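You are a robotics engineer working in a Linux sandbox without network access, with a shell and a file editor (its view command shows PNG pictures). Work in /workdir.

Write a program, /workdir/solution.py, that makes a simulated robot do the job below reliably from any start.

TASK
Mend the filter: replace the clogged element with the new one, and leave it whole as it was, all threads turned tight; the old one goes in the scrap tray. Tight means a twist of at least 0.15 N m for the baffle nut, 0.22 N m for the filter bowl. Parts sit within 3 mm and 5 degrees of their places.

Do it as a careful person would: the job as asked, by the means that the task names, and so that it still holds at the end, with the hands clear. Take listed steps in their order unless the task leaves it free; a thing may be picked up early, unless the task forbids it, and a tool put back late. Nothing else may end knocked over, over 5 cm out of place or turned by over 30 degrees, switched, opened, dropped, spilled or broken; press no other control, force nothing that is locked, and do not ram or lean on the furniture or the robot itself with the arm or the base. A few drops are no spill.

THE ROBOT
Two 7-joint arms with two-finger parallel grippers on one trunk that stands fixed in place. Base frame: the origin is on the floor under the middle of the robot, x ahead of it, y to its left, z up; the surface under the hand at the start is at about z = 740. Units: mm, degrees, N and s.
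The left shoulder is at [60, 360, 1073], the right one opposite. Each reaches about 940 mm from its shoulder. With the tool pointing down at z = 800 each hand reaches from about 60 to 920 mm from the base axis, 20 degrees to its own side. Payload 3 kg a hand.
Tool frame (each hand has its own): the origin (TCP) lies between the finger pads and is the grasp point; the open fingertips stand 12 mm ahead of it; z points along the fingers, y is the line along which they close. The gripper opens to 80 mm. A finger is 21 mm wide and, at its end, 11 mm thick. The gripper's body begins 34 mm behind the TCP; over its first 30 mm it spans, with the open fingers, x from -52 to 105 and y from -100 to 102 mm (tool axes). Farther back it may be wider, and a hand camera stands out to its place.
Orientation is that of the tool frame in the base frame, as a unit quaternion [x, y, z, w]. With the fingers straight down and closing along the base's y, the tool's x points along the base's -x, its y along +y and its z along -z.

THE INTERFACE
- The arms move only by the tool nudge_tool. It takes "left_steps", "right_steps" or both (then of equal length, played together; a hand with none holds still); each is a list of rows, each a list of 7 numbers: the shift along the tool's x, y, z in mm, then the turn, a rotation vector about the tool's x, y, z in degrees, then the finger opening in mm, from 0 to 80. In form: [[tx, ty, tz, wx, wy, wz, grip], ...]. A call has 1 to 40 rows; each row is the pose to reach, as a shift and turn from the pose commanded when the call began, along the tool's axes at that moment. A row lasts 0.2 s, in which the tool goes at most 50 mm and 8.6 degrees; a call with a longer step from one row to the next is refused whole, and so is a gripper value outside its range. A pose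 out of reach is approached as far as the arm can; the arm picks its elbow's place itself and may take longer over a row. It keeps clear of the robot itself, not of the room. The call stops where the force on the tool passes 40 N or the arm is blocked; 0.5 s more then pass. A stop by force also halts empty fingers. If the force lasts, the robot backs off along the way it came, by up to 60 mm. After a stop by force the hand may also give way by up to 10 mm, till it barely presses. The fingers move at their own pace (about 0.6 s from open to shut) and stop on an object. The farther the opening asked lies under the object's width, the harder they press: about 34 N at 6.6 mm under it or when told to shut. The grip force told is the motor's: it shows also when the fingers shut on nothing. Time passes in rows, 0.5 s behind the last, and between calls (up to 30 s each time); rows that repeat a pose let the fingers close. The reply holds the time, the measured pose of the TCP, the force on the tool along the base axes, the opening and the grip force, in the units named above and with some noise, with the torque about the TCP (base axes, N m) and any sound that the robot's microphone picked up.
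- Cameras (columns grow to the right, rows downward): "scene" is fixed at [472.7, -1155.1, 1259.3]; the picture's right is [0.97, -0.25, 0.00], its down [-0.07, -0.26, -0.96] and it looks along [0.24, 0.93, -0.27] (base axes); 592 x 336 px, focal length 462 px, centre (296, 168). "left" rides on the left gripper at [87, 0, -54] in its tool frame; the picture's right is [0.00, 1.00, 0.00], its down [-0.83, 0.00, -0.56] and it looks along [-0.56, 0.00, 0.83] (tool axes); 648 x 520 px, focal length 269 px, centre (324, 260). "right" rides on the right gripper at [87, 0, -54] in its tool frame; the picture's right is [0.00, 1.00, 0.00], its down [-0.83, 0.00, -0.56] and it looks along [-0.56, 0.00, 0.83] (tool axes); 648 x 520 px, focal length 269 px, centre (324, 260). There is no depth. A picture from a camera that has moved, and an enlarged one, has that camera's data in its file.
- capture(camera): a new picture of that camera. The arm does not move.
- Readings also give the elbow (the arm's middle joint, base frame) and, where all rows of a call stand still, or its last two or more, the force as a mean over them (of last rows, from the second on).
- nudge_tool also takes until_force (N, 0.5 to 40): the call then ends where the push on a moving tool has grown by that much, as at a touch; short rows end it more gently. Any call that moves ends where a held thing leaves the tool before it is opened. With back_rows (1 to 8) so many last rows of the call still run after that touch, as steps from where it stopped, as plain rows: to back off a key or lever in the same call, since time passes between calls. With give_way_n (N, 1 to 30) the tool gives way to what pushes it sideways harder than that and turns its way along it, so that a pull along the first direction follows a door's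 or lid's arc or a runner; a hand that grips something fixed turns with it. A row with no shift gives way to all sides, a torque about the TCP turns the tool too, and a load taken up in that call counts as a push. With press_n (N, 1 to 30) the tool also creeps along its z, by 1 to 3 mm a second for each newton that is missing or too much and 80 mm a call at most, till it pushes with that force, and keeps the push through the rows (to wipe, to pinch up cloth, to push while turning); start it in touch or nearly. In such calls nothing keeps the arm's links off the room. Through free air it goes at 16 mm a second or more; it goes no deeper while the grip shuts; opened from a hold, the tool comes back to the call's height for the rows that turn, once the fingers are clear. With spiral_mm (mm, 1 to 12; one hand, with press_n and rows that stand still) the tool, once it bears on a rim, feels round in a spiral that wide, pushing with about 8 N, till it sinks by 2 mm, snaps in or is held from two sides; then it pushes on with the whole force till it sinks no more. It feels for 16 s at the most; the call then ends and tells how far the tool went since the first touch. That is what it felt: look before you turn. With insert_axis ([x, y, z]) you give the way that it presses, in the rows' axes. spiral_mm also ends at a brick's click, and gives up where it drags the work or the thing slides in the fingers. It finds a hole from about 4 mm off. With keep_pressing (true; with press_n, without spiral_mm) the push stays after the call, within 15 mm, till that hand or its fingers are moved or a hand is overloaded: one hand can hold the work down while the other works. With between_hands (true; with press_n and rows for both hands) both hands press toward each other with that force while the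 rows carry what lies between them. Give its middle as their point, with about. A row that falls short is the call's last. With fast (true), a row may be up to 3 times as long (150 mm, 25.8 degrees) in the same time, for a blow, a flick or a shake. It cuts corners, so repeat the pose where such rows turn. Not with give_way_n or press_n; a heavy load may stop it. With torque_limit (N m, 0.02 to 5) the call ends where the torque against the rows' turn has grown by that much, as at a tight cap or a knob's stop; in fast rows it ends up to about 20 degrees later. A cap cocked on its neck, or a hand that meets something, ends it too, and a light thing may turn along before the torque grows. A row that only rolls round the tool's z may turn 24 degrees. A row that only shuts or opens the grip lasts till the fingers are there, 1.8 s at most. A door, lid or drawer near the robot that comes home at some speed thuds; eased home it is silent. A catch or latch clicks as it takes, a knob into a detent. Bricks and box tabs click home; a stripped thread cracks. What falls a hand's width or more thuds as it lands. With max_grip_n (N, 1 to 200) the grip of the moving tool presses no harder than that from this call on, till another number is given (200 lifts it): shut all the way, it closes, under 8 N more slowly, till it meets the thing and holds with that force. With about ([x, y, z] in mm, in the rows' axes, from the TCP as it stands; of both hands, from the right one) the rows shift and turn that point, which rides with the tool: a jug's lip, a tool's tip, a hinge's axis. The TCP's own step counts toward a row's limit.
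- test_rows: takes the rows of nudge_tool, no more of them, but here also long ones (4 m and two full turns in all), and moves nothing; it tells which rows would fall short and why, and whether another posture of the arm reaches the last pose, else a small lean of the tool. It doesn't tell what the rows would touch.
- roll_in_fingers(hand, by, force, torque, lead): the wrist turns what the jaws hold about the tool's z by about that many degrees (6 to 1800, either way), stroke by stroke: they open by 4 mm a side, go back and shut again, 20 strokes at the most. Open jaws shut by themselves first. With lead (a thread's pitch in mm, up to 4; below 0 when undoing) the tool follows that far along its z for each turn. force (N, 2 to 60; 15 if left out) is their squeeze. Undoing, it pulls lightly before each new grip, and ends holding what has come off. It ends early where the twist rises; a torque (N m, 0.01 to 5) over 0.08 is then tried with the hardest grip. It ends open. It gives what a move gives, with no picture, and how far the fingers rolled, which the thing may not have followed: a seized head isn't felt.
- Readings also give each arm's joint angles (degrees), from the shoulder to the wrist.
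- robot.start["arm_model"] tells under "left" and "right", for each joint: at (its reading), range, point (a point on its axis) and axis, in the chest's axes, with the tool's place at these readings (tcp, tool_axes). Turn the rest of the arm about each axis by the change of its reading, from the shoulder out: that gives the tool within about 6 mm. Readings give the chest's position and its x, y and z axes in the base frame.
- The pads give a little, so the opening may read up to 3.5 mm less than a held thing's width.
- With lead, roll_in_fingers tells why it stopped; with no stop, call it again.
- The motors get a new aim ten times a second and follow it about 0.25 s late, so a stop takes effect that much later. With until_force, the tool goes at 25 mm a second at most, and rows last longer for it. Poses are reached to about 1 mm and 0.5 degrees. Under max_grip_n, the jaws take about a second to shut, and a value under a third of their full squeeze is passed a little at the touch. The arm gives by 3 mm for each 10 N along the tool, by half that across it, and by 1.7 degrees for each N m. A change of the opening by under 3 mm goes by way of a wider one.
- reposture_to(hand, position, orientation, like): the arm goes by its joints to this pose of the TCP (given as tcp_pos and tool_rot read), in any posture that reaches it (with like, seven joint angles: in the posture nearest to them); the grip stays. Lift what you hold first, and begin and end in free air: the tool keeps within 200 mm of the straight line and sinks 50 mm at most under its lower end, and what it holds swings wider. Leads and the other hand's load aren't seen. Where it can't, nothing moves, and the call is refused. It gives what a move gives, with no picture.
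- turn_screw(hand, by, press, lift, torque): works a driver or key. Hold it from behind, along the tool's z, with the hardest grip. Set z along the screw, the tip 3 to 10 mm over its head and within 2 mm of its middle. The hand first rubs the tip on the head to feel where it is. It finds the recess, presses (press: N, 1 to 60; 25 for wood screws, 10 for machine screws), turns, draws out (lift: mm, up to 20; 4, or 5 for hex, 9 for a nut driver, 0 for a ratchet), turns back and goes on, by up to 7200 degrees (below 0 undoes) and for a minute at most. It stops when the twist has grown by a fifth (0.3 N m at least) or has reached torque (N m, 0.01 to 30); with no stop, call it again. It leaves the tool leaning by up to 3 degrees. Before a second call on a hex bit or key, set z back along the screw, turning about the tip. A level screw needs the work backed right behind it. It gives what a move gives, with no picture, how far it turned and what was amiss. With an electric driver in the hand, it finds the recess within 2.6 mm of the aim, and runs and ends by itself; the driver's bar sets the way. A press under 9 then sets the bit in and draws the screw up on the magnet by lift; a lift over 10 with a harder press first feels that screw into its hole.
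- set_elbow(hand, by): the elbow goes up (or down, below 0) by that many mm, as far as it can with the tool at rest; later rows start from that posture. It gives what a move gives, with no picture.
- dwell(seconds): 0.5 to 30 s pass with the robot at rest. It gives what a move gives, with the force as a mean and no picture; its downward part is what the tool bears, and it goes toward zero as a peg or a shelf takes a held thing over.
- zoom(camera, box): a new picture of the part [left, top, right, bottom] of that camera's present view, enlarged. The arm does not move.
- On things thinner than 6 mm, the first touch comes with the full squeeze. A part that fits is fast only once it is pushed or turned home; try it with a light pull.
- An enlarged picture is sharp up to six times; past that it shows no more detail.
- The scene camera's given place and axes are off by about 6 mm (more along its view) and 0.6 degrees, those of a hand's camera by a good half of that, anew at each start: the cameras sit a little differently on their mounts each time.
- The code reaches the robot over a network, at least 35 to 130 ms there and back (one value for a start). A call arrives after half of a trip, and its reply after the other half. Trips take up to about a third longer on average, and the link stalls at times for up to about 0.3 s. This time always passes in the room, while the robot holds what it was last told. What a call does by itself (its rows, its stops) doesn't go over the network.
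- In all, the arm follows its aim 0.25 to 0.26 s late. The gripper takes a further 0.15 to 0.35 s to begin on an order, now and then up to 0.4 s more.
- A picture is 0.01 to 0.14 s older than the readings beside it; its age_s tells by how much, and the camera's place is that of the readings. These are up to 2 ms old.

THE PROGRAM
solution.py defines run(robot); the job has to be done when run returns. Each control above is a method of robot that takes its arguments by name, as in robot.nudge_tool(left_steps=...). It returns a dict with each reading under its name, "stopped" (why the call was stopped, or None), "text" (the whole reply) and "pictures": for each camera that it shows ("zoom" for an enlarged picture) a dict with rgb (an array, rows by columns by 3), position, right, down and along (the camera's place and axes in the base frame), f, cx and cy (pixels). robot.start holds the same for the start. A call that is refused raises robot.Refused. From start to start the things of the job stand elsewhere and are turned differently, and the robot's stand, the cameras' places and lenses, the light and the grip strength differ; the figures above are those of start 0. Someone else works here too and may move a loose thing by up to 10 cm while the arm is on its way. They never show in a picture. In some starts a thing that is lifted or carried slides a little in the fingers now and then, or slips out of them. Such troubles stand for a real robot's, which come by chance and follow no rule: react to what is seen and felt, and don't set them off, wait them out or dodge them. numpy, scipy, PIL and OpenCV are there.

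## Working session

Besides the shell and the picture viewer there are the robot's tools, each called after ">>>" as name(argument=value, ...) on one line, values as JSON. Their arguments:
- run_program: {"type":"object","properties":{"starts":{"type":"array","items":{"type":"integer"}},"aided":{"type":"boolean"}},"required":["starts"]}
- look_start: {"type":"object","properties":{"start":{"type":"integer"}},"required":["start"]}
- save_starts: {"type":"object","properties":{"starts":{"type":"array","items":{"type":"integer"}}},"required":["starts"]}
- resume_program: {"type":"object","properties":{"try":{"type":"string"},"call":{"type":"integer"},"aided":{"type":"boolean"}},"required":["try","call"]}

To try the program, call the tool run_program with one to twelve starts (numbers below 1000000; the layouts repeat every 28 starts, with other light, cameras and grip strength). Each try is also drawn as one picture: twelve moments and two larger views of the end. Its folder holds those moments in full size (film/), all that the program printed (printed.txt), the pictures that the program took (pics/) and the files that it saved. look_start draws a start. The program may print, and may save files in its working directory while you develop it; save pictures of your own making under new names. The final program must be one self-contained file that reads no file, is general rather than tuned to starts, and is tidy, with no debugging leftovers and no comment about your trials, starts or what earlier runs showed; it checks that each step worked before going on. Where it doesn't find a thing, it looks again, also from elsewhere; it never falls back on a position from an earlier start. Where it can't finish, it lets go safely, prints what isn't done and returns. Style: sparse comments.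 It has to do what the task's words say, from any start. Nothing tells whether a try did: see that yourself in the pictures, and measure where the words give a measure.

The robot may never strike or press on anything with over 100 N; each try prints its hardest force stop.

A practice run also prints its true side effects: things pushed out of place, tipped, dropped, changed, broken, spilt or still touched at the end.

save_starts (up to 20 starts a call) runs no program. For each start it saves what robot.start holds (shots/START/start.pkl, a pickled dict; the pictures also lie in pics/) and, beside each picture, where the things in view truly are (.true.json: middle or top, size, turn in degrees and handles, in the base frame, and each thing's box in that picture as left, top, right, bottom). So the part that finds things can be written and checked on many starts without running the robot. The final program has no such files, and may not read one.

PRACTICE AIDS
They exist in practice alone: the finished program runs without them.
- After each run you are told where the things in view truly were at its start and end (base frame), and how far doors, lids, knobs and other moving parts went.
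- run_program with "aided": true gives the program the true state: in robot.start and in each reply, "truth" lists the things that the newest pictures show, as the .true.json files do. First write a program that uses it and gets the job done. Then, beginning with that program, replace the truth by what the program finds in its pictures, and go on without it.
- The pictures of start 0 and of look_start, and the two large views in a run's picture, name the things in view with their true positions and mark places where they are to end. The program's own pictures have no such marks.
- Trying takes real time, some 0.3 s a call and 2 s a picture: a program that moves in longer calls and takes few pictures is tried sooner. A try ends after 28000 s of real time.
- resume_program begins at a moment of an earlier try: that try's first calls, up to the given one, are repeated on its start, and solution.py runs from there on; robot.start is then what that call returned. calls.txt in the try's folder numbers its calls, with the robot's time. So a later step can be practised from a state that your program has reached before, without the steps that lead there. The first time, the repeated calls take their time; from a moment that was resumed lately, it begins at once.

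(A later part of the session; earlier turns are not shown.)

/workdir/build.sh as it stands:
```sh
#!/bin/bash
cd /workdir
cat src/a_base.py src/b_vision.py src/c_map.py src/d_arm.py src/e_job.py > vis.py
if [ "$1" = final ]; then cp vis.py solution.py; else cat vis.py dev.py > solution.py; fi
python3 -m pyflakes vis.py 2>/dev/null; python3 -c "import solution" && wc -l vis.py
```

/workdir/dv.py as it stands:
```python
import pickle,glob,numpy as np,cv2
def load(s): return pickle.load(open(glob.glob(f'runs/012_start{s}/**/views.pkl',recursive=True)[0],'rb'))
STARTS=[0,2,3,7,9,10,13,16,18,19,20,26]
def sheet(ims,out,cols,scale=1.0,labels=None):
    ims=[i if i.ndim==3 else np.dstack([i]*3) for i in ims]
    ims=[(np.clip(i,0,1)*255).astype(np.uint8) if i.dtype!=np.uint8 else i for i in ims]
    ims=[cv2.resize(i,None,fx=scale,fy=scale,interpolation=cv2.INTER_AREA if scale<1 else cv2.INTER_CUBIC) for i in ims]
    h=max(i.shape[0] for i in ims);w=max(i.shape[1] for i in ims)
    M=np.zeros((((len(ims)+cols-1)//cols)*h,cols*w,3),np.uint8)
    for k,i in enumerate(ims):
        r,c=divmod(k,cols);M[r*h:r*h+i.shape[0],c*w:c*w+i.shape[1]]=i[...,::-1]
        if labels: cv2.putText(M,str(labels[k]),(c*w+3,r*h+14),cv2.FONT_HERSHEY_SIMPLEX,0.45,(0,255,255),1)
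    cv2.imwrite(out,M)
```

```bash
cd /workdir; cat src/e_job.py
```

```text
# ---------------------------------------------------------------- the job

def tilt_cost(tilt, limit):
    return 0.15 * abs(tilt) + 2 * (tilt / max(limit, 1)) ** 2


def tilt_allowed(part, tilt):
    """The tilt at which a part may be let go; one that is upside down can only be laid on its side."""
    return part.lean_ok if tilt < 135 else 90


class Job:
    def __init__(self, robot):
        self.robot = robot
        self.arms = [Arm(robot, 'right'), Arm(robot, 'left')]
        self.bench = Bench()
        self.windows = 0.0  # bearing of the guard's windows as found
        self.misses = []  # orientations of the hand in which a pick has failed in this step
        self.steps = [('find the filter and the new element', self.survey, None)]
        self.steps += [(f'take off the {part.name}', self.take_off, part) for part in (GUARD, BOWL, NUT)]
        self.steps.append(('put the clogged element in the scrap tray', self.scrap, OLD))
        self.steps += [(f'fit the {part.name}', self.put_on, part) for part in (NEW, NUT, BOWL, GUARD)]
        self.steps.append(('see that the clogged element is still in the tray', self.check_scrap, OLD))

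    def do(self):
        while self.steps:
            self.attempt(*self.steps[0])
            print(f'Done: {self.steps.pop(0)[0]}.')

    def attempt(self, title, step, part):
        self.misses = []
        for count in range(TRIES):
            try:
                if count:
                    self.let_go()
                if count and part:
                    self.locate(part)
                return step(part)
            except Retry as trouble:
                print(f'Trouble on the way to {title}: {trouble}.')
        raise Failed(f'{TRIES} tries to {title} failed')

    def finish(self):
        for _ in range(3):
            try:
                self.let_go()
                return self.use(None)
            except (Failed, Retry, self.robot.Refused) as trouble:
                print(f'Trouble in clearing the hands: {trouble}.')

    # ------------------------------------------------------------ getting about

    def nearest(self, point):
        return min(self.arms, key=lambda arm: norm(arm.shoulder[:2] - point[:2]) + 30 * arm.sign)

    def travel(self, arm, goal):
        """Cross to above a pose, high enough for the hand and its load to pass over everything."""
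        points = hand_points(arm.reading('grip_width'))
        if arm.load:
            points = np.vstack([points, *rims(arm.load, arm.grasp)])
        tops, height = swell(self.bench.heights(arm.load), 16), TABLE
        for aim in [arm.aim] + arm.aim.way_to(goal, 10, 5):
            offsets = aim.rot.apply(points)
            height = max(height, np.max(tops[cell_of(aim.p + offsets)] - offsets[:, 2]) + 6)
        if height > arm.aim.p[2] + 1:
            arm.go(arm.aim.at_least(height))
        arm.go(goal.at_least(height), hold=1)

    def lower(self, arm, goal):
        if norm(goal.p - arm.aim.p) > 0.5 and arm.go(goal, step=10, until_force=4):
            if norm(goal.p - arm.aim.p) > 3:
                raise Retry('something is in the way')

    def use(self, arm):
        """Bring the other hand out of this one's way."""
        for other in self.arms:
            home = Aim(np.array([470.0, 400.0 * other.sign, 1080.0]), 0.0, np.zeros(2))
            if other is not arm and norm(other.aim.p - home.p) > 30:
                other.go(other.aim.at_least(TABLE + 220))
                self.travel(other, home)

    def let_go(self):
        """Set down whatever is held, and lift both hands clear."""
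        for arm in self.arms:
            if arm.slipped:
                self.bench.poses[arm.slipped] = self.bench.landing(arm.slipped, arm.load_pose())
                arm.slipped = None
            if arm.load:
                arm.go(arm.aim.moved(30 * UP), step=10)
                spot = self.bench.free_spot(arm.load, arm.shoulder)
                self.set_down(arm, spot, tilt_allowed(arm.load, arm.load_pose().tilt))
            if arm.opening < arm.reading('grip_width') - 3 and arm.reading('grip_width') > 8:
                arm.go(opening=arm.reading('grip_width') + GAPE, hold=3)
            if arm.aim.p[2] < TABLE + 200:
                arm.go(arm.aim.at_least(TABLE + 200), step=15)

    # ------------------------------------------------------------ looking

    def hover(self, arm, point, turn, height):
        """Bring the hand over a point, leaning as far as the reach asks, and take a picture."""
        self.use(arm)
        yaw = arm.middle_yaw(point) - turn * arm.sign
        out = unit((point - arm.shoulder)[:2])
        for lean in range(0, 55, 5):
            aim = Aim(np.array([*(point[:2] - out * np.tan(np.radians(lean)) * (height - point[2])), height]),
                      yaw, out * lean)
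            if arm.strain(aim.p, aim.rot.as_matrix()) < 2 + lean / 8:
                break
        if arm.aim.p[2] < TABLE + 160:
            arm.go(arm.aim.at_least(TABLE + 160))
        arm.opening = 80.0
        self.travel(arm, aim)
        return arm.view()

    def circle(self, arm, point, radius, height):
        """Wide and enlarged pictures of one place from three sides."""
        wide, close = [], []
        for turn in (-100, 0, 100):
            wide.append(self.hover(arm, point, turn, height))
            close.append(arm.close_up(wide[-1], point, radius))
        return wide, close

    def overview(self, turn):
        y = -60 if self.bench.filter is None else self.bench.filter[1]
        stations = ((self.arms[1], 680, y + 190), (self.arms[0], 680, y - 370), (self.arms[0], 690, y - 130))
        return [self.hover(arm, np.array([x, y, TABLE]), turn, TABLE + 300) for arm, x, y in stations]

    def survey(self, _):
        """Find the filter, set the cameras by it, and map the bench."""
        bench = self.bench
        views = [View(self.robot.start['pictures'][arm.side], arm.camera, ABOVE_FINGERS) for arm in self.arms]
        for turn in SIDES:
            views += self.overview(turn)
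            found = search(views, GUARD, (560, -450, HEAD), (920, 350, HEAD + 70))
            found = [pose for pose in found if pose.score > 0.3 and pose.tilt < 12]
            if found:
                break
        else:
            raise Failed('the filter was not found')
        guard, close = standing(GUARD, [*found[0].mid[:2], HEAD]), []
        main = self.nearest(guard.mid)
        for arm in sorted(self.arms, key=lambda arm: arm is main):
            wide, enlarged = self.circle(arm, guard.mid, 68, TABLE + 210)
            views, close = views + wide, close + enlarged
        place, used = calibrate(close, guard)
        if used < 4:
            raise Retry('the filter could not be measured')
        for view in views + close:
            view.aim()
        bench.filter = place[:2]
        bench.poses = {part: bench.seated(part) for part in (OLD, NUT, BOWL, GUARD)}
        self.windows = window_turn(close, bench.poses[GUARD])
        bench.survey(views)
        bench.tray = find_tray(views)
        bench.poses[NEW] = self.hunt(NEW, views)
        bench.survey(views)

    def examine(self, part, guess, views):
        """Look closely at one place and give the likeliest pose there. The wide pictures are added to views."""
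        point, size = guess.mid, part.length / 2 + part.radius + 15
        wide, close = self.circle(self.nearest(point), point, size, max(TABLE + 170, point[2] + part.length / 2 + 70))
        views += wide
        guesses = search(close, part, np.maximum(point - size, [0, -9999, TABLE]), point + size)[:2] + [guess]
        return best_first(scrutinise(close, part, guess) for guess in guesses)[0]

    def hunt(self, part, views, examined=()):
        """Search the whole bench, from more sides and with less certainty if need be."""
        examined, places = list(examined), []
        for count in range(len(SIDES) + 1):
            views += self.overview(SIDES[count - 1]) if count else []
            guesses = search(views, part, (530, -560, TABLE), (980, 400, TABLE + 20 + part.length))
            for guess in [guess for guess in guesses if guess.score > 0.3]:
                if all(norm(guess.mid - place) > 20 for place in places):
                    places.append(guess.mid)
                    examined = best_first(examined + [self.examine(part, guess, views)])
                    if examined[0].score > part.sure:
                        break
            if examined and examined[0].score > part.sure - 0.04 * count:
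                return examined[0]
        raise Failed(f'the {part.name} was not found')

    def locate(self, part):
        """Find a part that may no longer be where it was."""
        last, views = self.bench.poses[part], []
        pose = self.examine(part, last, views)
        if pose.score < part.sure - 0.2 * (norm(pose.mid - last.mid) < 5):
            pose = self.hunt(part, views, [pose])
        fall = pose.mid - last.mid if last.tilt < 45 else last.axis
        if part is GUARD and pose.tilt > 45 and pose.axis[:2] @ fall[:2] < 0:
            pose.axis = -pose.axis  # its ends look alike; a thing topples away from its foot
        self.bench.poses[part] = replace(pose, turn=last.turn)

    def confirm(self, arm, part, pose):
        """The pose of a part under the hand, if it is still about the same."""
        close = [arm.close_up(arm.view(), pose.mid, part.length / 2 + part.radius + 10)]
        seen = fit(close, part, pose, 3 * np.eye(3)[:2])
        if seen.score < part.sure - 0.35 or norm(seen.mid - pose.mid) > 9:
            raise Retry(f'the {part.name} is not where it was')
        upright_guard = part is GUARD and pose.tilt < 9
        turned = wrap(window_turn(close, seen) - self.windows - pose.turn, 60) if upright_guard else 0
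        return replace(pose, mid=seen.mid, turn=pose.turn + turned)

    def look_for_tray(self):
        tray = self.bench.tray
        for count, turn in enumerate(SIDES):
            if tray is not None:
                middle = np.array([*tray.mean(axis=0), TABLE])
                self.bench.tray = find_tray([self.hover(self.nearest(middle), middle, turn, TABLE + 250)])
            if self.bench.tray is None and (count or tray is None):
                self.bench.tray = find_tray(self.overview(turn))
            if self.bench.tray is not None:
                return
        raise Failed('the scrap tray was not found')

    # ------------------------------------------------------------ choosing how to hold things

    def holds(self, arm, part, pose, pitches, turns=np.arange(0, 360, 15), grasp=None):
        """Tool places, frames and costs for holding a part at this pose, by turn and pitch."""
        frame = frames(pose.axis, pitches, turns)
        if grasp is None:
            p = np.broadcast_to(pose.at(part, part.hold), frame.shape[:-1]).copy()
            tips = 12 * abs(frame[..., 2, 2]) + 10.5 * abs(frame[..., 2, 0])
            p[..., 2] = np.maximum(p[..., 2], pose.lowest(part) + tips + 2.5)
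        else:
            p = pose.mid - frame @ grasp.mid
            p[..., 2] += part.drop(frame[..., 2, :] @ grasp.axis) - part.length / 2
        cost = arm.strain(p, frame) + np.where(abs(frame[..., 2, 1]) < 0.3, 0, np.inf)
        able = np.isfinite(cost)
        points = p[able][:, None] + hand_points(min(part.width + GAPE, 80)) @ np.swapaxes(frame[able], 1, 2)
        cost[able] += self.bench.crowding(points, part, pose)
        cost[able] += 0.5 * self.bench.crowding(points - 0.5 * STANDOFF * frame[able][:, None, :, 2], part, pose)
        return p, frame, cost

    def first_reachable(self, options):
        for cost, arm, aim, *rest in sorted(options, key=lambda option: option[0])[:25]:
            if np.isfinite(cost):
                self.use(arm)
                if arm.can_reach(aim):
                    return arm, aim, *rest
        raise Failed('there is no way to reach a part or its place')

    def plan(self, part, goal, tilt_ok, detour):
        """Arm and grip to take a part to its goal, or at the cost of a detour to a spot where it can be taken anew."""
        pose, options = self.bench.poses[part], []
        ends = [pose] + [Pose(pose.mid, -pose.axis)] * (part in (OLD, NEW) and pose.tilt > 60)
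        screwed = part.pitch and self.bench.on_filter(part)
        main, left = self.nearest(self.bench.filter), abs(PITCHES[:, None] - PITCHES)
        for arm in [main] if screwed else self.arms:
            targets = [(self.bench.free_spot(part, arm.shoulder), tilt_allowed(part, pose.tilt), detour)]
            if goal and (arm is main or not part.pitch):
                targets.append((goal, tilt_ok, 0))
            for target, tilt, extra in targets:
                placing = self.holds(arm, part, target, PITCHES)[2].min(axis=0)
                placing = np.where(left <= tilt, placing + tilt_cost(left, tilt), np.inf).min(axis=1)
                placing += extra + 0.1 * abs(PITCHES) + 2 * (PITCHES != 0) + (arm is not main)
                placing[abs(PITCHES) > (0 if screwed else 30 if tilt == 0 else 180)] = np.inf
                for end in ends:
                    p, frame, cost = self.holds(arm, part, end, PITCHES)
                    cost += placing + sum(6 * ramp(np.sum(frame * miss, axis=(2, 3)), 2.7, 3) for miss in self.misses)
                    for i in zip(*np.unravel_index(np.argsort(cost, axis=None)[:30], cost.shape)):
                        aim = arm.aim_of(p[i], frame[i])
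                        options.append((cost[i] + 0.004 * abs(aim.yaw - arm.aim.yaw), arm, aim, end, target))
        return self.first_reachable(options)

    def delivery(self, arm, target, tilt_ok):
        """The tool pose that brings the load to a target, upright within tilt_ok. The guard keeps its turn."""
        pitch = np.degrees(np.arctan2(arm.grasp.axis[0], -arm.grasp.axis[2]))
        tilts = np.arange(-(tilt_ok // 3), tilt_ok // 3 + 1) * 3.0
        turns = np.arange(-180, 180, 60 if arm.load is GUARD else 15)
        p, frame, cost = self.holds(arm, arm.load, target, pitch + tilts, turns - arm.grasp.turn, arm.grasp)
        cost += tilt_cost(tilts, tilt_ok) + 0.03 * abs(turns[:, None]) * (arm.load is GUARD)
        aims = {i: arm.aim_of(p[i], frame[i]) for i in np.ndindex(cost.shape)}
        return self.first_reachable([(cost[i] + 0.01 * abs(aim.yaw - arm.aim.yaw), arm, aim) for i, aim in aims.items()])[1]

    # ------------------------------------------------------------ handling

    def pick(self, part, goal=None, tilt_ok=0, detour=0):
        """Take hold of a part and lift it. Gives the arm and the target that the grip was chosen for."""
        arm, aim, pose, target = self.plan(part, goal, tilt_ok, detour)
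        fitted = self.bench.on_filter(part)
        self.misses.append(aim.rot.as_matrix())
        arm.opening = min(part.width + GAPE + 10 * (part is NUT and pose.tilt > 20), 80.0)
        self.travel(arm, aim.back(STANDOFF))
        self.lower(arm, aim.back(STANDOFF))
        seen = self.confirm(arm, part, pose)
        if fitted:
            seen.mid = pose.mid
        aim, self.bench.poses[part] = aim.moved(seen.mid - pose.mid), seen
        arm.go(aim.back(STANDOFF - 15), step=15)
        self.lower(arm, aim)
        arm.take(part, seen)
        self.misses.pop()
        if part.pitch and fitted:
            self.unscrew(arm, part)
        arm.go(arm.aim.moved(15 * UP), step=4)
        return arm, target

    def set_down(self, arm, target, tilt_ok):
        part, aim, floor = arm.load, self.delivery(arm, target, tilt_ok), target.lowest(arm.load)
        self.travel(arm, aim)
        if not arm.go(aim.moved(-14 * UP), step=5, until_force=3):
            raise Retry(f'the {part.name} met nothing to stand on')
        if not arm.load_is_down(floor + 11):
            self.bench.fixed[distance_to(target.mid) < 40] = arm.load_pose().lowest(part)
            raise Retry(f'something lies where the {part.name} is to stand')
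        landed = arm.load_pose()
        self.bench.poses[part] = standing(part, [*landed.at(part, 0)[:2], floor], landed.turn)
        self.withdraw(arm)
        self.bench.poses[part] = self.confirm(arm, part, self.bench.poses[part])

    def withdraw(self, arm):
        if arm.load:
            arm.release()
        arm.go(arm.aim.moved(10 * UP), step=5)
        arm.go(arm.aim.back(STANDOFF - 5), step=20, hold=1)

    def fetch(self, part, goal, tilt_ok):
        """Pick a part up in a grip that suits its goal, standing it up or bringing it nearer first if need be."""
        for detour in (20, 60, 200):
            arm, target = self.pick(part, goal, tilt_ok, detour)
            if target is goal:
                return arm
            self.set_down(arm, target, tilt_allowed(part, self.bench.poses[part].tilt))
        raise Retry(f'no grip on the {part.name} suits its place')

    def centre(self, arm, height, yaw=None):
        aim = Aim(np.array([*self.bench.filter, height]), arm.aim.yaw if yaw is None else yaw, np.zeros(2))
        arm.go(aim, step=5, hold=1)

    def unscrew(self, arm, part):
        """Roll a part off its thread, till it follows a light pull."""
        left = 360 * part.turns + 60
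        for _ in range(12):
            arm.load = None
            rolled, stop = arm.roll(by=-min(max(left, 90), 1440), force=30, lead=-part.pitch)
            left -= rolled
            if 'come off' not in stop:
                self.centre(arm, TABLE + part.seat + part.hold + part.pitch * (part.turns - max(left, 0) / 360))
            arm.shut(part, part.squeeze)
            if 'come off' in stop or (stop or left < 60) and not arm.go(arm.aim.moved(7 * UP), step=1, until_force=8):
                arm.load = part
                return
        raise Retry(f'the {part.name} did not come off its thread ({stop})')

    def screw_on(self, arm, part):
        turned = 0.0
        for _ in range(6):
            self.centre(arm, TABLE + part.seat + part.hold + part.pitch * max(part.turns - turned / 360, 0))
            arm.shut(part, 15)
            rolled, stop = arm.roll(by=1800, force=15, lead=part.pitch, torque=1.5 * part.tight)
            turned += rolled
            if stop or turned > 360 * (part.turns + 2):
                break
        if 'twist' not in stop or turned < 0.7 * 360 * part.turns:
            raise Retry(f'the {part.name} did not run home in {turned:.0f} degrees ({stop})')

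    def tighten(self, arm, part):
        """Twist in small steps with the hardest grip, and end where the wrist reads well over the torque asked for."""
        for _ in range(3):
            self.centre(arm, TABLE + part.seat + part.hold, arm.middle_yaw(arm.aim.p) + 60)
            rest, twists = arm.twist(), [0.0]
            arm.shut(part, 200)
            for margin in np.maximum(0.09 - 0.004 * np.arange(36), 0.03):
                arm.go(replace(arm.aim, yaw=arm.aim.yaw - 3 / part.pitch), turn=1, hold=1, torque_limit=2)
                twists.append(arm.twist() - rest)
                if np.mean(twists[-2:]) > part.tight + margin:
                    arm.go(opening=part.width + GAPE, hold=3)
                    return print(f'The {part.name} is tightened to {np.mean(twists[-2:]):.2f} N m.')
            arm.go(opening=part.width + GAPE, hold=3)
        raise Retry(f'the {part.name} did not get tight')

    # ------------------------------------------------------------ the steps

    def take_off(self, part):
        arm, spot = self.pick(part)
        self.set_down(arm, spot, tilt_allowed(part, self.bench.poses[part].tilt))

    def scrap(self, part):
        for _ in range(3):
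            self.look_for_tray()
            if self.bench.in_tray(part):
                return
            goal = standing(part, [*self.bench.tray.mean(axis=0), TRAY_FLOOR])
            self.set_down(self.fetch(part, goal, 30), goal, 30)
        raise Retry(f'the {part.name} is not in the tray')

    def check_scrap(self, part):
        self.locate(part)
        self.scrap(part)

    def put_on(self, part):
        seat = self.bench.seated(part)
        rise = part.pitch * part.turns
        entry = seat.lowest(part) + rise
        arm = self.fetch(part, seat, 0)
        aim = self.delivery(arm, seat, 0)
        self.travel(arm, aim)
        arm.heard = ''
        arm.go(aim.moved(-6 * UP), step=4, until_force=4)
        if arm.load_is_down(entry + 2):
            arm.press(8)
        else:
            arm.press(10, spiral_mm=5)
        if not arm.load_is_down(entry + 3.5):
            raise Retry(f'the {part.name} did not sink into place')
        self.bench.poses[part] = standing(part, [*self.bench.filter, entry])
        if part.pitch:
            arm.release()
            self.screw_on(arm, part)
            self.tighten(arm, part)
        self.bench.poses[part] = seat
        self.withdraw(arm)
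        seen = self.confirm(arm, part, seat)
        if part is GUARD and ('snap' not in arm.heard or abs(seen.turn) > 4):
            raise Retry(f'the {part.name} did not snap in as it was')


def run(robot):
    job = Job(robot)
    try:
        job.do()
    except (Failed, robot.Refused) as trouble:
        print(f'Stopped: {trouble}. Not done: {"; ".join(title for title, _, _ in job.steps)}.')
    job.finish()
```

```bash
cd /workdir; cat dev.py; cat tr.sh; cat /tmp/sv.py
```

```text
# ================= development harness
import pickle, traceback, time as _time, zlib
np.set_printoptions(precision=1, suppress=True, linewidth=220)
LOG = []; _print = print
def print(*a, **k):
    LOG.append(' '.join(str(x) for x in a))
class Spy:
    def __init__(s, r):
        s.r, s.start, s.Refused = r, r.start, r.Refused
        s.T = {}; s.fresh = {}; s.clock = 0; s.note(r.start); s.n = 0
        s.rng = np.random.default_rng(zlib.crc32(repr((r.start['left_tcp_pos'], r.start['right_tcp_pos'], SEED)).encode()))
        s.budget = None; s.used = set()
    def note(s, rep):
        s.clock = rep.get('clock', s.clock)
        if rep.get('pictures') and rep.get('truth') is not None:
            s.fresh = {t['name']: t for t in rep['truth']}; s.T.update(s.fresh)
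    def inject(s, f, kw):
        side = 'left' if 'left_steps' in kw else 'right'; arm = [a for a in JOB[0].arms if a.side == side][0]
        title = JOB[0].steps[0][0] if JOB[0].steps else ''
        if not arm.load or 'press_n' in kw: return None
        if title not in s.used:
            s.used.add(title); s.budget = s.rng.uniform(5, 400) if s.rng.random() < SLIP.get(arm.load.name, 0) else None
        if s.budget is None: return None
        rows = kw[side + '_steps']; P = np.vstack([[0, 0, 0], np.array(rows)[:, :3]]); d = np.cumsum(np.linalg.norm(np.diff(P, axis=0), axis=1))
        if d[-1] < s.budget: s.budget -= d[-1]; return None
        k = int(np.searchsorted(d, s.budget)); s.budget = None; w = min(80, arm.load.width + 14)
        new = rows[:k] + [r[:6] + [w] for r in (rows[k:] + rows[-1:] * 2)[:3]]
        f(**{side + '_steps': new}); rep = f(**{side + '_steps': [[0] * 7] * 5}); rep = dict(rep); rep['stopped'] = 'INJECTED SLIP'
        return rep
    def __getattr__(s, name):
        f = getattr(s.r, name)
        def call(**kw):
            rep = (name == 'nudge_tool' and SLIP and s.inject(f, kw)) or f(**kw); s.note(rep); s.n += 1
            ex = [l for l in rep['text'].split('\n') if l.startswith(('heard', 'fingers rolled', 'the right tool', 'the left tool'))]
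            if name == 'test_rows':
                if 'every row is in reach' not in rep: print('   test:', rep['text'][:120])
            elif rep.get('stopped') or ex:
                side = kw.get('hand') or ('left' if 'left_steps' in kw else 'right')
                print(f"   t{s.clock:.0f} {side[0]} {rep.get(side+'_tcp_pos')} w{rep.get(side+'_grip_width')} F{[int(x) for x in rep.get(side+'_wrist_force')]}", (rep['stopped'] or '').split(';')[0].replace('the force on the tool changed by as much as was asked','touch').replace('stopped in ','').replace(f' ({side} hand)','')[:100], [e.replace(f'the {side} tool went since the first touch','went') for e in ex] or '')
            return rep
        return call
PLANS = []; SPY = None; SAVED = []; TAG = ['']
def tp(name):
    t = SPY.fresh.get(name) or SPY.T.get(name)
    return 'T?' if not t else f"T{[int(x) for x in t['centre']]} t{t['tilt']} y{t['yaw']:.0f}" + ('' if name in SPY.fresh else '(old)')
def fmt(p): return 'None' if p is None else f'{p.mid} t{p.tilt:.0f} s{p.score:.2f}'
_vinit = View.__init__
def vinit(self, pic, camera, rows=None, level=None):
    _vinit(self, pic, camera, rows, level)
    if SAVE and TAG[0]:
        SAVED.append(dict(tag=TAG[0], pic={**pic, 'rgb': cv2.imencode('.jpg', pic['rgb'], [cv2.IMWRITE_JPEG_QUALITY, 98, cv2.IMWRITE_JPEG_SAMPLING_FACTOR, cv2.IMWRITE_JPEG_SAMPLING_FACTOR_444])[1]}, rows=rows, level=level, cam=(camera.cast, camera.shift, camera.turn), truth=dict(SPY.fresh), clock=SPY.clock,
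                          arms={a.side: (a.aim.p, a.aim.rot.as_matrix(), a.reading('grip_width'), a.grasp and (a.grasp.mid.copy(), a.grasp.axis)) for a in JOB[0].arms}))
View.__init__ = vinit
JOB = []
def hook(name, before=None, after=None, cls=Job):
    f = getattr(cls, name)
    def g(self, *a, **k):
        old = TAG[0]
        if before: before(self, *a)
        try:
            out = f(self, *a, **k)
        finally:
            TAG[0] = old
        if after: after(self, out, *a)
        return out
    setattr(cls, name, g)
def tag(t): TAG[0] = t
def a_survey(self, out, _):
    print(f't{SPY.clock:.0f} filter', self.bench.filter, tp('bowl guard'), 'win %.1f' % self.windows, 'tray', None if self.bench.tray is None else self.bench.tray.mean(0), tp('scrap tray'))
hook('survey', None, a_survey)
hook('hunt', lambda s, part, *a: tag('hunt ' + part.name))
hook('look_for_tray', lambda s: tag('tray scrap tray'), lambda s, out: print(f'  t{SPY.clock:.0f} tray', s.bench.tray.mean(0), np.linalg.norm(np.diff(s.bench.tray[:3], axis=0), axis=1), tp('scrap tray')))
hook('examine', lambda s, part, *a: tag('examine ' + part.name), lambda s, out, part, p, v: print(f'  t{SPY.clock:.0f} examine', part.name, fmt(p), '->', fmt(out), tp(part.name)))
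hook('locate', None, lambda s, out, part: print(f'  t{SPY.clock:.0f} LOCATED', part.name, fmt(s.bench.poses[part]), 'axis', (100 * s.bench.poses[part].axis).round(), tp(part.name)))
def a_plan(self, out, part, goal, tilt, detour):
    arm, aim, pose, target = out
    import copy; b = self.bench; PLANS.append(dict(n=SPY.n, part=part.name, poses={p.name: (q.mid, q.axis, q.turn) for p, q in b.poses.items()}, fixed=b.fixed.astype(np.int16), filter=b.filter, tray=b.tray, goal=goal and (goal.mid, goal.axis), tilt=tilt, detour=detour, shoulders=[a.shoulder for a in self.arms]))
    print(f'  t{SPY.clock:.0f} #{SPY.n} plan', part.name, arm.side, aim.p, 'yaw %.0f' % aim.yaw, aim.lean, '->', target.mid, 'goal' if target is goal else 'spot')
hook('plan', None, a_plan)
hook('delivery', None, lambda s, aim, arm, *a: print(f'  t{SPY.clock:.0f} deliver', aim.p, 'yaw %.0f' % aim.yaw, aim.lean))
TW = []
hook('twist', None, lambda s, out: TW.append(int(100 * out)), Arm)
def yaw_now(s, arm, part):
    s.robot.capture(camera=arm.side); return tp(part.name)
hook('screw_on', lambda s, arm, part: print('  engaged', yaw_now(s, arm, part)), lambda s, out, arm, part: print('  rolled', yaw_now(s, arm, part)))
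hook('tighten', lambda *a: TW.clear(), lambda s, out, arm, part: print('  twists', TW, yaw_now(s, arm, part)))
_fit = fit; LAST = [None]
def fit(*a, **k):
    LAST[0] = _fit(*a, **k); return LAST[0]
def b_down(self, h): LAST[0] = None; tag('down ' + self.load.name); self.before = self.load_pose()
hook('load_is_down', b_down, lambda s, out, h: LAST[0] and print(f'  t{SPY.clock:.0f} down?', out, s.load.name, s.before.mid, 'seen', fmt(LAST[0]), tp(s.load.name)), Arm)
_confirm = Job.confirm
def confirm(self, arm, part, pose):
    tag('confirm ' + part.name); out = None
    try:
        out = _confirm(self, arm, part, pose); return out
    finally:
        tag(''); print(f'  t{SPY.clock:.0f} confirm', part.name, pose.mid, '->', fmt(LAST[0]), tp(part.name), 'turn %.0f' % out.turn if part is GUARD and out else '')
Job.confirm = confirm
_init = Job.__init__
def init(self, robot):
    _init(self, robot); JOB.append(self)
Job.__init__ = init
_run = run
def run(robot):
    global SPY
    SPY = Spy(robot)
    try:
        _run(SPY)
    except Exception:
        print(traceback.format_exc())
    print('END t', SPY.clock, 'cpu', _time.process_time())
    open('log.txt', 'w').write('\n'.join(LOG) + '\n')
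    pickle.dump(PLANS, open('plans.pkl', 'wb'))
    if SAVE: pickle.dump(SAVED, open('views.pkl', 'wb'))
SAVE = True; SEED = 0
SLIP = {p.name: 0.5 for p in (GUARD, BOWL, NUT, OLD, NEW)}
#!/bin/bash
for d in runs/$1_*; do echo "== $d"; grep -E "Trouble|Stopped|Error|END|LOCATED" $d/log.txt | sed -E 's/Trouble on the way to /T: /; s/Not done.*//; s/ +/ /g' | cut -c1-150 | uniq -c | sed -E 's/^ +1 //'; done
import sys,time,pickle,glob; sys.path.insert(0,'/workdir')
from dv import sheet
from vis import *
np.set_printoptions(precision=1,suppress=True,linewidth=220)
PARTS={p.name:p for p in (GUARD,BOWL,NUT,OLD,NEW)}
def saved(run):
    return pickle.load(open(glob.glob(f'/workdir/runs/{run}/**/views.pkl',recursive=True)[0],'rb'))
def mk(d):
    c=Camera(); c.cast,c.shift,c.turn=d['cam']; pic=dict(d['pic']); pic['rgb']=cv2.imdecode(pic['rgb'],1)
    v=View(pic,c,d['rows'],d['level']); v.rgb=pic['rgb']; v.d=d; return v
def draw(img,view,part,pose,col):
    a=unit(np.cross(pose.axis,[0.6,0.7,0.39]));b=np.cross(pose.axis,a)
    t=np.linspace(0,2*np.pi,48)
    for _,r,z0,z1 in part.look:
        P=np.vstack([pose.at(part,z)+r*(np.outer(np.cos(t),a)+np.outer(np.sin(t),b)) for z in (z0,z1)])
        h=cv2.convexHull((view.project(P)[0]*16).astype(np.int32))
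        cv2.polylines(img,[h],True,col,1,cv2.LINE_AA,4)
    return img
```

```bash
cd /workdir; cp -r src src_v2; ./build.sh final
```

```text
1187 vis.py
```

>>> run_program(starts=[101,102,103])

```text
start 101: the program ran to its end; ended at 1103 s after 400 calls; force stops 0; side effects: none; picture: runs/024_start101/film.png
truly, at the start (base frame, mm): new element middle [784.0, -246.0, 758.0], turned -23.0 degrees; baffle nut middle [730.0, 10.0, 852.0], turned -90.0 degrees; filter bowl middle [730.0, 10.0, 847.0], turned -90.0 degrees; bowl guard middle [730.0, 10.0, 834.0], turned -90.0 degrees; clogged element middle [730.0, 10.0, 824.0], turned -90.0 degrees; flt scrap top [869.0, -66.0, 744.0], turned 5.0 degrees; front cap middle [689.0, -385.0, 766.0], turned -90.0 degrees; black barrel middle [802.0, -373.0, 809.0], turned 0.0 degrees; buffer ring middle [695.0, -455.0, 766.0], turned 0.0 degrees
truly, at the end (base frame, mm): new element middle [730.0, 10.0, 824.0], turned 38.0 degrees; baffle nut middle [730.0, 10.0, 852.0], turned -95.0 degrees; filter bowl middle [730.0, 10.0, 847.0], turned -61.0 degrees; bowl guard middle [730.0, 10.0, 834.0], turned -90.0 degrees; clogged element middle [869.0, -57.0, 762.0], turned -91.0 degrees; flt scrap top [870.0, -60.0, 744.0], turned 4.0 degrees; front cap middle [689.0, -385.0, 766.0], turned -90.0 degrees; buffer ring middle [695.0, -455.0, 766.0], turned 0.0 degrees; rear cap middle [693.0, -580.0, 837.0], turned -90.0 degrees; barrel board middle [740.0, -410.0, 752.0], turned -90.0 degrees; black barrel middle [802.0, -373.0, 809.0], turned 0.0 degrees; piston rod middle [802.0, -452.0, 843.0], turned 0.0 degrees
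Done: find the filter and the new element.
Done: take off the bowl guard.
Done: take off the filter bowl.
Done: take off the baffle nut.
Trouble on the way to put the clogged element in the scrap tray: something is in the way.
Done: put the clogged element in the scrap tray.
Done: fit the new element.
The baffle nut is tightened to 0.26 N m.
Done: fit the baffle nut.
The filter bowl is tightened to 0.49 N m.
Done: fit the filter bowl.
Done: fit the bowl guard.
Done: see that the clogged element is still in the tray.

start 102: the program ran to its end; ended at 1214 s after 470 calls; force stops 0; side effects: none; picture: runs/024_start102/film.png
truly, at the start (base frame, mm): new element middle [803.0, -263.0, 758.0], turned 34.0 degrees; baffle nut middle [730.0, 10.0, 852.0], turned -90.0 degrees; filter bowl middle [730.0, 10.0, 847.0], turned -90.0 degrees; bowl guard middle [730.0, 10.0, 834.0], turned -90.0 degrees; clogged element middle [730.0, 10.0, 824.0], turned -90.0 degrees; flt scrap top [830.0, 200.0, 744.0], turned -90.0 degrees; black barrel middle [802.0, -373.0, 809.0], turned 0.0 degrees; front cap middle [689.0, -385.0, 766.0], turned -90.0 degrees; piston rod middle [802.0, -452.0, 843.0], turned 0.0 degrees; buffer ring middle [695.0, -455.0, 766.0], turned 0.0 degrees; barrel board middle [740.0, -410.0, 752.0], turned -90.0 degrees; spares block middle [820.0, -170.0, 751.0], turned -90.0 degrees
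truly, at the end (base frame, mm): new element middle [730.0, 11.0, 824.0], turned 108.0 degrees; baffle nut middle [730.0, 10.0, 852.0], turned -98.0 degrees; filter bowl middle [730.0, 10.0, 848.0], turned -75.0 degrees; bowl guard middle [730.0, 10.0, 834.0], turned -91.0 degrees; clogged element middle [830.0, 198.0, 762.0], turned -92.0 degrees; flt scrap top [830.0, 200.0, 744.0], turned -90.0 degrees; front cap middle [689.0, -385.0, 766.0], turned -90.0 degrees; buffer ring middle [695.0, -455.0, 766.0], turned 0.0 degrees; rear cap middle [693.0, -580.0, 837.0], turned -90.0 degrees; barrel board middle [740.0, -410.0, 752.0], turned -90.0 degrees; black barrel middle [802.0, -373.0, 809.0], turned 0.0 degrees; piston rod middle [802.0, -452.0, 843.0], turned 0.0 degrees
Done: find the filter and the new element.
Done: take off the bowl guard.
Done: take off the filter bowl.
Done: take off the baffle nut.
Done: put the clogged element in the scrap tray.
Done: fit the new element.
The baffle nut is tightened to 0.21 N m.
Done: fit the baffle nut.
The filter bowl is tightened to 0.35 N m.
Done: fit the filter bowl.
Done: fit the bowl guard.
Done: see that the clogged element is still in the tray.

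start 103: the program ran to its end; ended at 1097 s after 338 calls; force stops 0; side effects: none; picture: runs/024_start103/film.png
truly, at the start (base frame, mm): new element middle [708.0, 105.0, 758.0], turned 164.0 degrees; baffle nut middle [730.0, 10.0, 852.0], turned -90.0 degrees; filter bowl middle [730.0, 10.0, 847.0], turned -90.0 degrees; bowl guard middle [730.0, 10.0, 834.0], turned -90.0 degrees; clogged element middle [730.0, 10.0, 824.0], turned -90.0 degrees; flt scrap top [830.0, -36.0, 744.0], turned -93.0 degrees; front cap middle [689.0, -385.0, 766.0], turned -90.0 degrees; black barrel middle [802.0, -373.0, 809.0], turned 0.0 degrees
truly, at the end (base frame, mm): new element middle [730.0, 11.0, 824.0], turned 164.0 degrees; baffle nut middle [730.0, 10.0, 852.0], turned -38.0 degrees; filter bowl middle [730.0, 10.0, 847.0], turned -53.0 degrees; bowl guard middle [730.0, 10.0, 834.0], turned -89.0 degrees; clogged element middle [839.0, -34.0, 762.0], turned 64.0 degrees; flt scrap top [830.0, -36.0, 744.0], turned -93.0 degrees; front cap middle [689.0, -385.0, 766.0], turned -90.0 degrees; buffer ring middle [695.0, -455.0, 766.0], turned 0.0 degrees; rear cap middle [693.0, -580.0, 837.0], turned -90.0 degrees; barrel board middle [740.0, -410.0, 752.0], turned -90.0 degrees; black barrel middle [802.0, -373.0, 809.0], turned 0.0 degrees; piston rod middle [802.0, -452.0, 843.0], turned 0.0 degrees
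Done: find the filter and the new element.
Done: take off the bowl guard.
Done: take off the filter bowl.
Done: take off the baffle nut.
Done: put the clogged element in the scrap tray.
Done: fit the new element.
The baffle nut is tightened to 0.25 N m.
Done: fit the baffle nut.
The filter bowl is tightened to 0.35 N m.
Done: fit the filter bowl.
Done: fit the bowl guard.
Done: see that the clogged element is still in the tray.
```

```bash
cd /workdir; ls runs/024_start101 runs/024_start101/pics | head -30; grep -n -i "stopp\|touch\|force" runs/024_start101/calls.txt | head -30; sed -n 1,5p runs/024_start101/calls.txt | cut -c1-250
```

```text
runs/024_start101:
calls.txt
film
film.png
pics
printed.txt
solution.py

runs/024_start101/pics:
000_left.json
000_left.png
000_right.json
000_right.png
000_scene.json
000_scene.png
004_left.json
004_left.png
009_right.json
009_right.png
012_right.json
012_right.png
017_left.json
017_left.png
018_zoom.json
018_zoom.png
020_left.json
020_left.png
021_zoom.json
021_zoom.png
024_left.json
1 1.0 s nudge_tool
2 2.6 s nudge_tool
3 4.0 s nudge_tool
4 4.1 s capture
5 5.1 s nudge_tool
```

View /workdir/runs/024_start101/film.png

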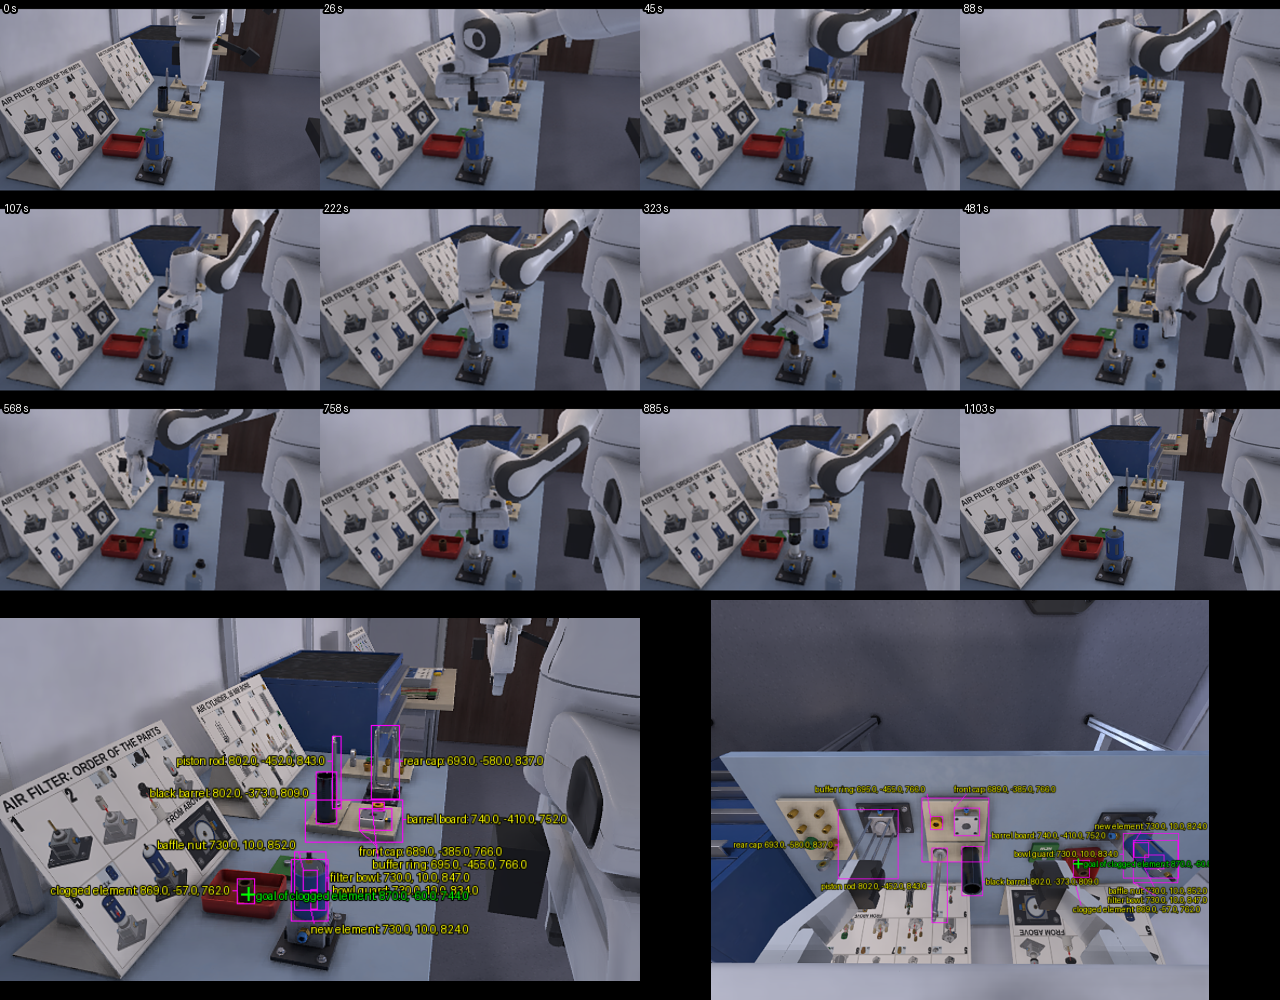

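```bash
cd /workdir; awk '$2>320 && $2<580' runs/024_start101/calls.txt | tr '\n' ';' | sed 's/ s / /g; s/nudge_tool/n/g'; echo; ls runs/024_start101/pics | grep png | tr '\n' ' '; cat mont.py | head -30
```

```text
95 322.9 roll_in_fingers;96 323.9 n;97 326.5 n;98 398.9 roll_in_fingers;99 399.9 n;100 402.5 n;101 432.4 roll_in_fingers;102 434.4 n;103 435.8 n;104 436.1 test_rows;105 436.9 n;106 439.3 n;107 445.8 n;108 447.6 n;109 448.6 n;110 450.0 n;111 450.1 capture;112 450.3 zoom;113 451.4 n;114 456.4 n;115 456.5 capture;116 457.2 test_rows;117 459.3 n;118 460.6 n;119 460.7 capture;120 460.8 zoom;121 462.4 n;122 464.8 n;123 468.0 n;124 469.4 n;125 469.6 test_rows;126 470.9 n;127 473.9 n;128 480.5 n;129 482.3 n;130 483.3 n;131 484.7 n;132 484.8 capture;133 484.9 zoom;134 485.7 test_rows;135 487.3 n;136 488.1 n;137 488.2 capture;138 488.4 zoom;139 489.3 n;140 491.0 n;141 493.6 n;142 496.4 n;143 496.5 capture;144 496.6 zoom;145 500.1 n;146 500.1 capture;147 500.3 zoom;148 503.7 n;149 503.8 capture;150 503.9 zoom;151 510.8 n;152 510.9 capture;153 511.9 test_rows;154 514.9 n;155 516.6 n;156 516.7 capture;157 516.8 zoom;158 517.9 n;159 520.4 n;160 523.5 n;161 525.0 n;162 525.2 test_rows;163 526.0 n;164 527.0 n;165 529.1 n;166 530.9 n;167 531.9 n;168 533.3 n;169 533.4 capture;170 533.6 zoom;171 534.3 test_rows;172 539.1 n;173 539.2 capture;174 539.3 zoom;175 540.4 n;176 543.0 n;177 546.2 n;178 547.6 n;179 547.8 test_rows;180 549.2 n;181 552.6 n;182 557.5 n;183 559.1 n;184 560.2 n;185 561.6 n;186 561.7 capture;187 561.9 zoom;188 563.0 n;189 567.9 n;190 569.2 n;191 569.3 capture;192 570.0 test_rows;193 573.6 n;194 574.4 n;195 574.5 capture;196 574.6 zoom;197 575.7 n;198 578.1 n;
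000_left.png 000_right.png 000_scene.png 004_left.png 009_right.png 012_right.png 017_left.png 018_zoom.png 020_left.png 021_zoom.png 024_left.png 025_zoom.png 032_right.png 033_zoom.png 036_right.png 037_zoom.png 039_right.png 040_zoom.png 044_right.png 045_zoom.png 048_right.png 049_zoom.png 051_right.png 052_zoom.png 058_right.png 059_zoom.png 075_right.png 076_zoom.png 082_right.png 083_zoom.png 104_right.png 105_zoom.png 109_right.png 110_zoom.png 134_right.png 135_zoom.png 139_right.png 143_right.png 144_zoom.png 157_right.png 158_zoom.png 162_right.png 163_zoom.png 168_right.png 169_zoom.png 171_right.png 172_zoom.png 174_right.png 175_zoom.png 178_right.png 182_right.png 183_zoom.png 195_right.png 196_zoom.png 200_right.png 201_zoom.png 213_right.png 214_zoom.png 219_right.png 223_right.png 224_zoom.png 233_right.png 239_right.png 240_zoom.png 244_right.png 245_zoom.png 254_right.png 353_right.png 354_zoom.png 358_right.png 359_zoom.png 368_right.png 401_right.png 402_zoom.png 407_right.png 408_zoom.png 422_right.png 423_zoom.png 427_right.png 428_zoom.png 430_right.png 431_zoom.png 433_right.png 434_zoom.png 436_right.png import sys,cv2,numpy as np
def mont(files,out,cols,scale=1.0,labels=None):
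    ims=[cv2.imread(f) for f in files]
    ims=[cv2.resize(i,None,fx=scale,fy=scale,interpolation=cv2.INTER_AREA if scale<1 else cv2.INTER_CUBIC) for i in ims]
    h=max(i.shape[0] for i in ims);w=max(i.shape[1] for i in ims)
    rows=(len(ims)+cols-1)//cols
    M=np.zeros((rows*h,cols*w,3),np.uint8)
    for k,i in enumerate(ims):
        r,c=divmod(k,cols);M[r*h:r*h+i.shape[0],c*w:c*w+i.shape[1]]=i
        cv2.putText(M,(labels[k] if labels else files[k][-28:]),(c*w+3,r*h+14),cv2.FONT_HERSHEY_SIMPLEX,0.45,(0,255,255),1)
    cv2.imwrite(out,M)
if __name__=='__main__':
    mont(sys.argv[4:],sys.argv[1],int(sys.argv[2]),float(sys.argv[3]))
```

```bash
cd /workdir; grep -h -A0 "twists" runs/023_*/log.txt runs/018_*/log.txt | cut -c1-170 | awk '{ if (length($0)<200) print }' | head -60; grep -E "plan clog|deliver|tray" runs/023_start17/log.txt | head -20
```

```text
  twists [0, -4, -6, -8, -9, 0, 1, 4, 8, 9, 11, 21, 20] T[730, -90, 852] t0 y-108
--
  twists [-1, 35, 35] T[730, -90, 847] t0 y44
--
  twists [0, 1, -1, -4, -7, -8, -14, -5, 1, 7, 7, 15, 15, 21, 20] T[730, 10, 852] t0 y-108
--
  twists [-1, 38, 34] T[730, 10, 848] t0 y-71
--
  twists [0, -5, -9, -10, -9, 5, 8, 9, 6, 11, 23, 29] T[730, -90, 852] t0 y-61
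--
  twists [0, 32, 18, 19, 25, 46] T[730, -90, 847] t0 y-76
--
  twists [-1, -4, -8, -11, -11, 0, -2, 7, 4, 7, 19, 11, 25] T[730, -90, 852] t0 y-109
--
  twists [0, 36, 36] T[730, -90, 848] t0 y-80
--
  twists [0, 8, 6, 8, 13, 17, 19, 27] T[730, -90, 852] t0 y-48
--
  twists [0, 37, 96] T[730, -90, 847] t0 y-124
--
  twists [0, 6, -1, -5, -9, -9, -14, 3, 6, 8, 16, 14, 21, 26] T[730, -40, 852] t0 y-108
--
  twists [0, 7, 7, 5, 2, 3, -5, -9, -7, -8, -13, 7, 3, 11, 11, 18, 20, 18]
--
  twists [0, 48, 45]
--
  twists [0, -6, 0, 4, 8, 11, 10, 13, 28, 30]
--
  twists [0, 53, 53]
--
  twists [0, -1, -5, -3, -9, -13, -1, -1, 3, 4, 1, 20, 11, 11, 23, 16, 11, 9]
--
  twists [0, 39, 36]
--
  twists [0, 18, 22, 22, 17, 18, 10, 12, 13, 7, 4, 0, -4, -6, -12, -12, -17, 9]
--
  twists [0, 35, 36]
--
  twists [0, -6, -6, -3, 6, 4, 8, 13, 9, 11, 23, 26]
--
  twists [0, 40, 38]
--
  twists [0, -11, -2, 13, 6, 12, 3, 9, 24, 24, 31]
--
  twists [-1, 36, 40]
--
  twists [0, 0, 0, -4, -5, -9, -12, -5, 6, 8, 14, 17, 20, 28]
--
  twists [1, 38, 34]
--
  twists [-1, 14, 12, 21, 20, 30]
--
  twists [0, 36, 36]
--
  twists [0, -10, -14, 1, 3, 5, 7, 9, 15, 15, 17, 25, 21, 18, 11, 17, 13, 4]
--
  twists [1, 36, 35]
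--
  twists [0, 0, 12, 8, 7, 1, -7, -3, -16, -11, -24, -3, 5, 10, 11, 20, 22, 26]
--
t85 filter [730.7   9.9] T[730, 10, 834] t0 y-90 win 0.1 tray [868.1 -71.6] T[869, -66, 755] t0 y5
  t104 deliver [ 677.5 -147.7  812.6] yaw 150 [-0.  0.]
  t169 deliver [ 677.9 -148.   811.5] yaw 162 [-0.1  0. ]
  t316 deliver [602.4 116.  811.6] yaw 180 [0.1 0. ]
  t532 deliver [593.5 -46.4 761. ] yaw 165 [-11.7   3.2]
  t553 tray [870.3 -65.1] [102.3 139. ] T[869, -66, 755] t0 y5
  t553 #161 plan clogged element right [730.7   9.9 833. ] yaw 15 [0. 0.] -> [ 590. -220.  758.] spot
  t566 deliver [ 590.1 -220.   766.7] yaw 15 [0.1 0. ]
  t582 #179 plan clogged element right [ 589.3 -220.2  767. ] yaw 165 [29.  -7.8] -> [870.3 -65.1 762. ] goal
  t597 deliver [870.1 -65.1 771.5] yaw 180 [29.9  0. ]
  t619 tray [870.4 -64.8] [102.6 139.2] T[869, -65, 755] t0 y5
Done: put the clogged element in the scrap tray.
  t632 deliver [731.    9.9 833.1] yaw -15 [-0.1  0. ]
  t670 deliver [730.9  10.6 833.3] yaw 76 [-0. -0.]
  t698 deliver [730.8  10.1 860.1] yaw 75 [-0. -0.]
  t1029 deliver [730.7   9.1 867.4] yaw 90 [-0. -0.]
  t1172 deliver [730.6  10.2 868.1] yaw 126 [-0.1  0.1]
  t1212 tray [869.6 -64.5] [101.9 138.4] T[869, -65, 755] t0 y5
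Done: see that the clogged element is still in the tray.
```

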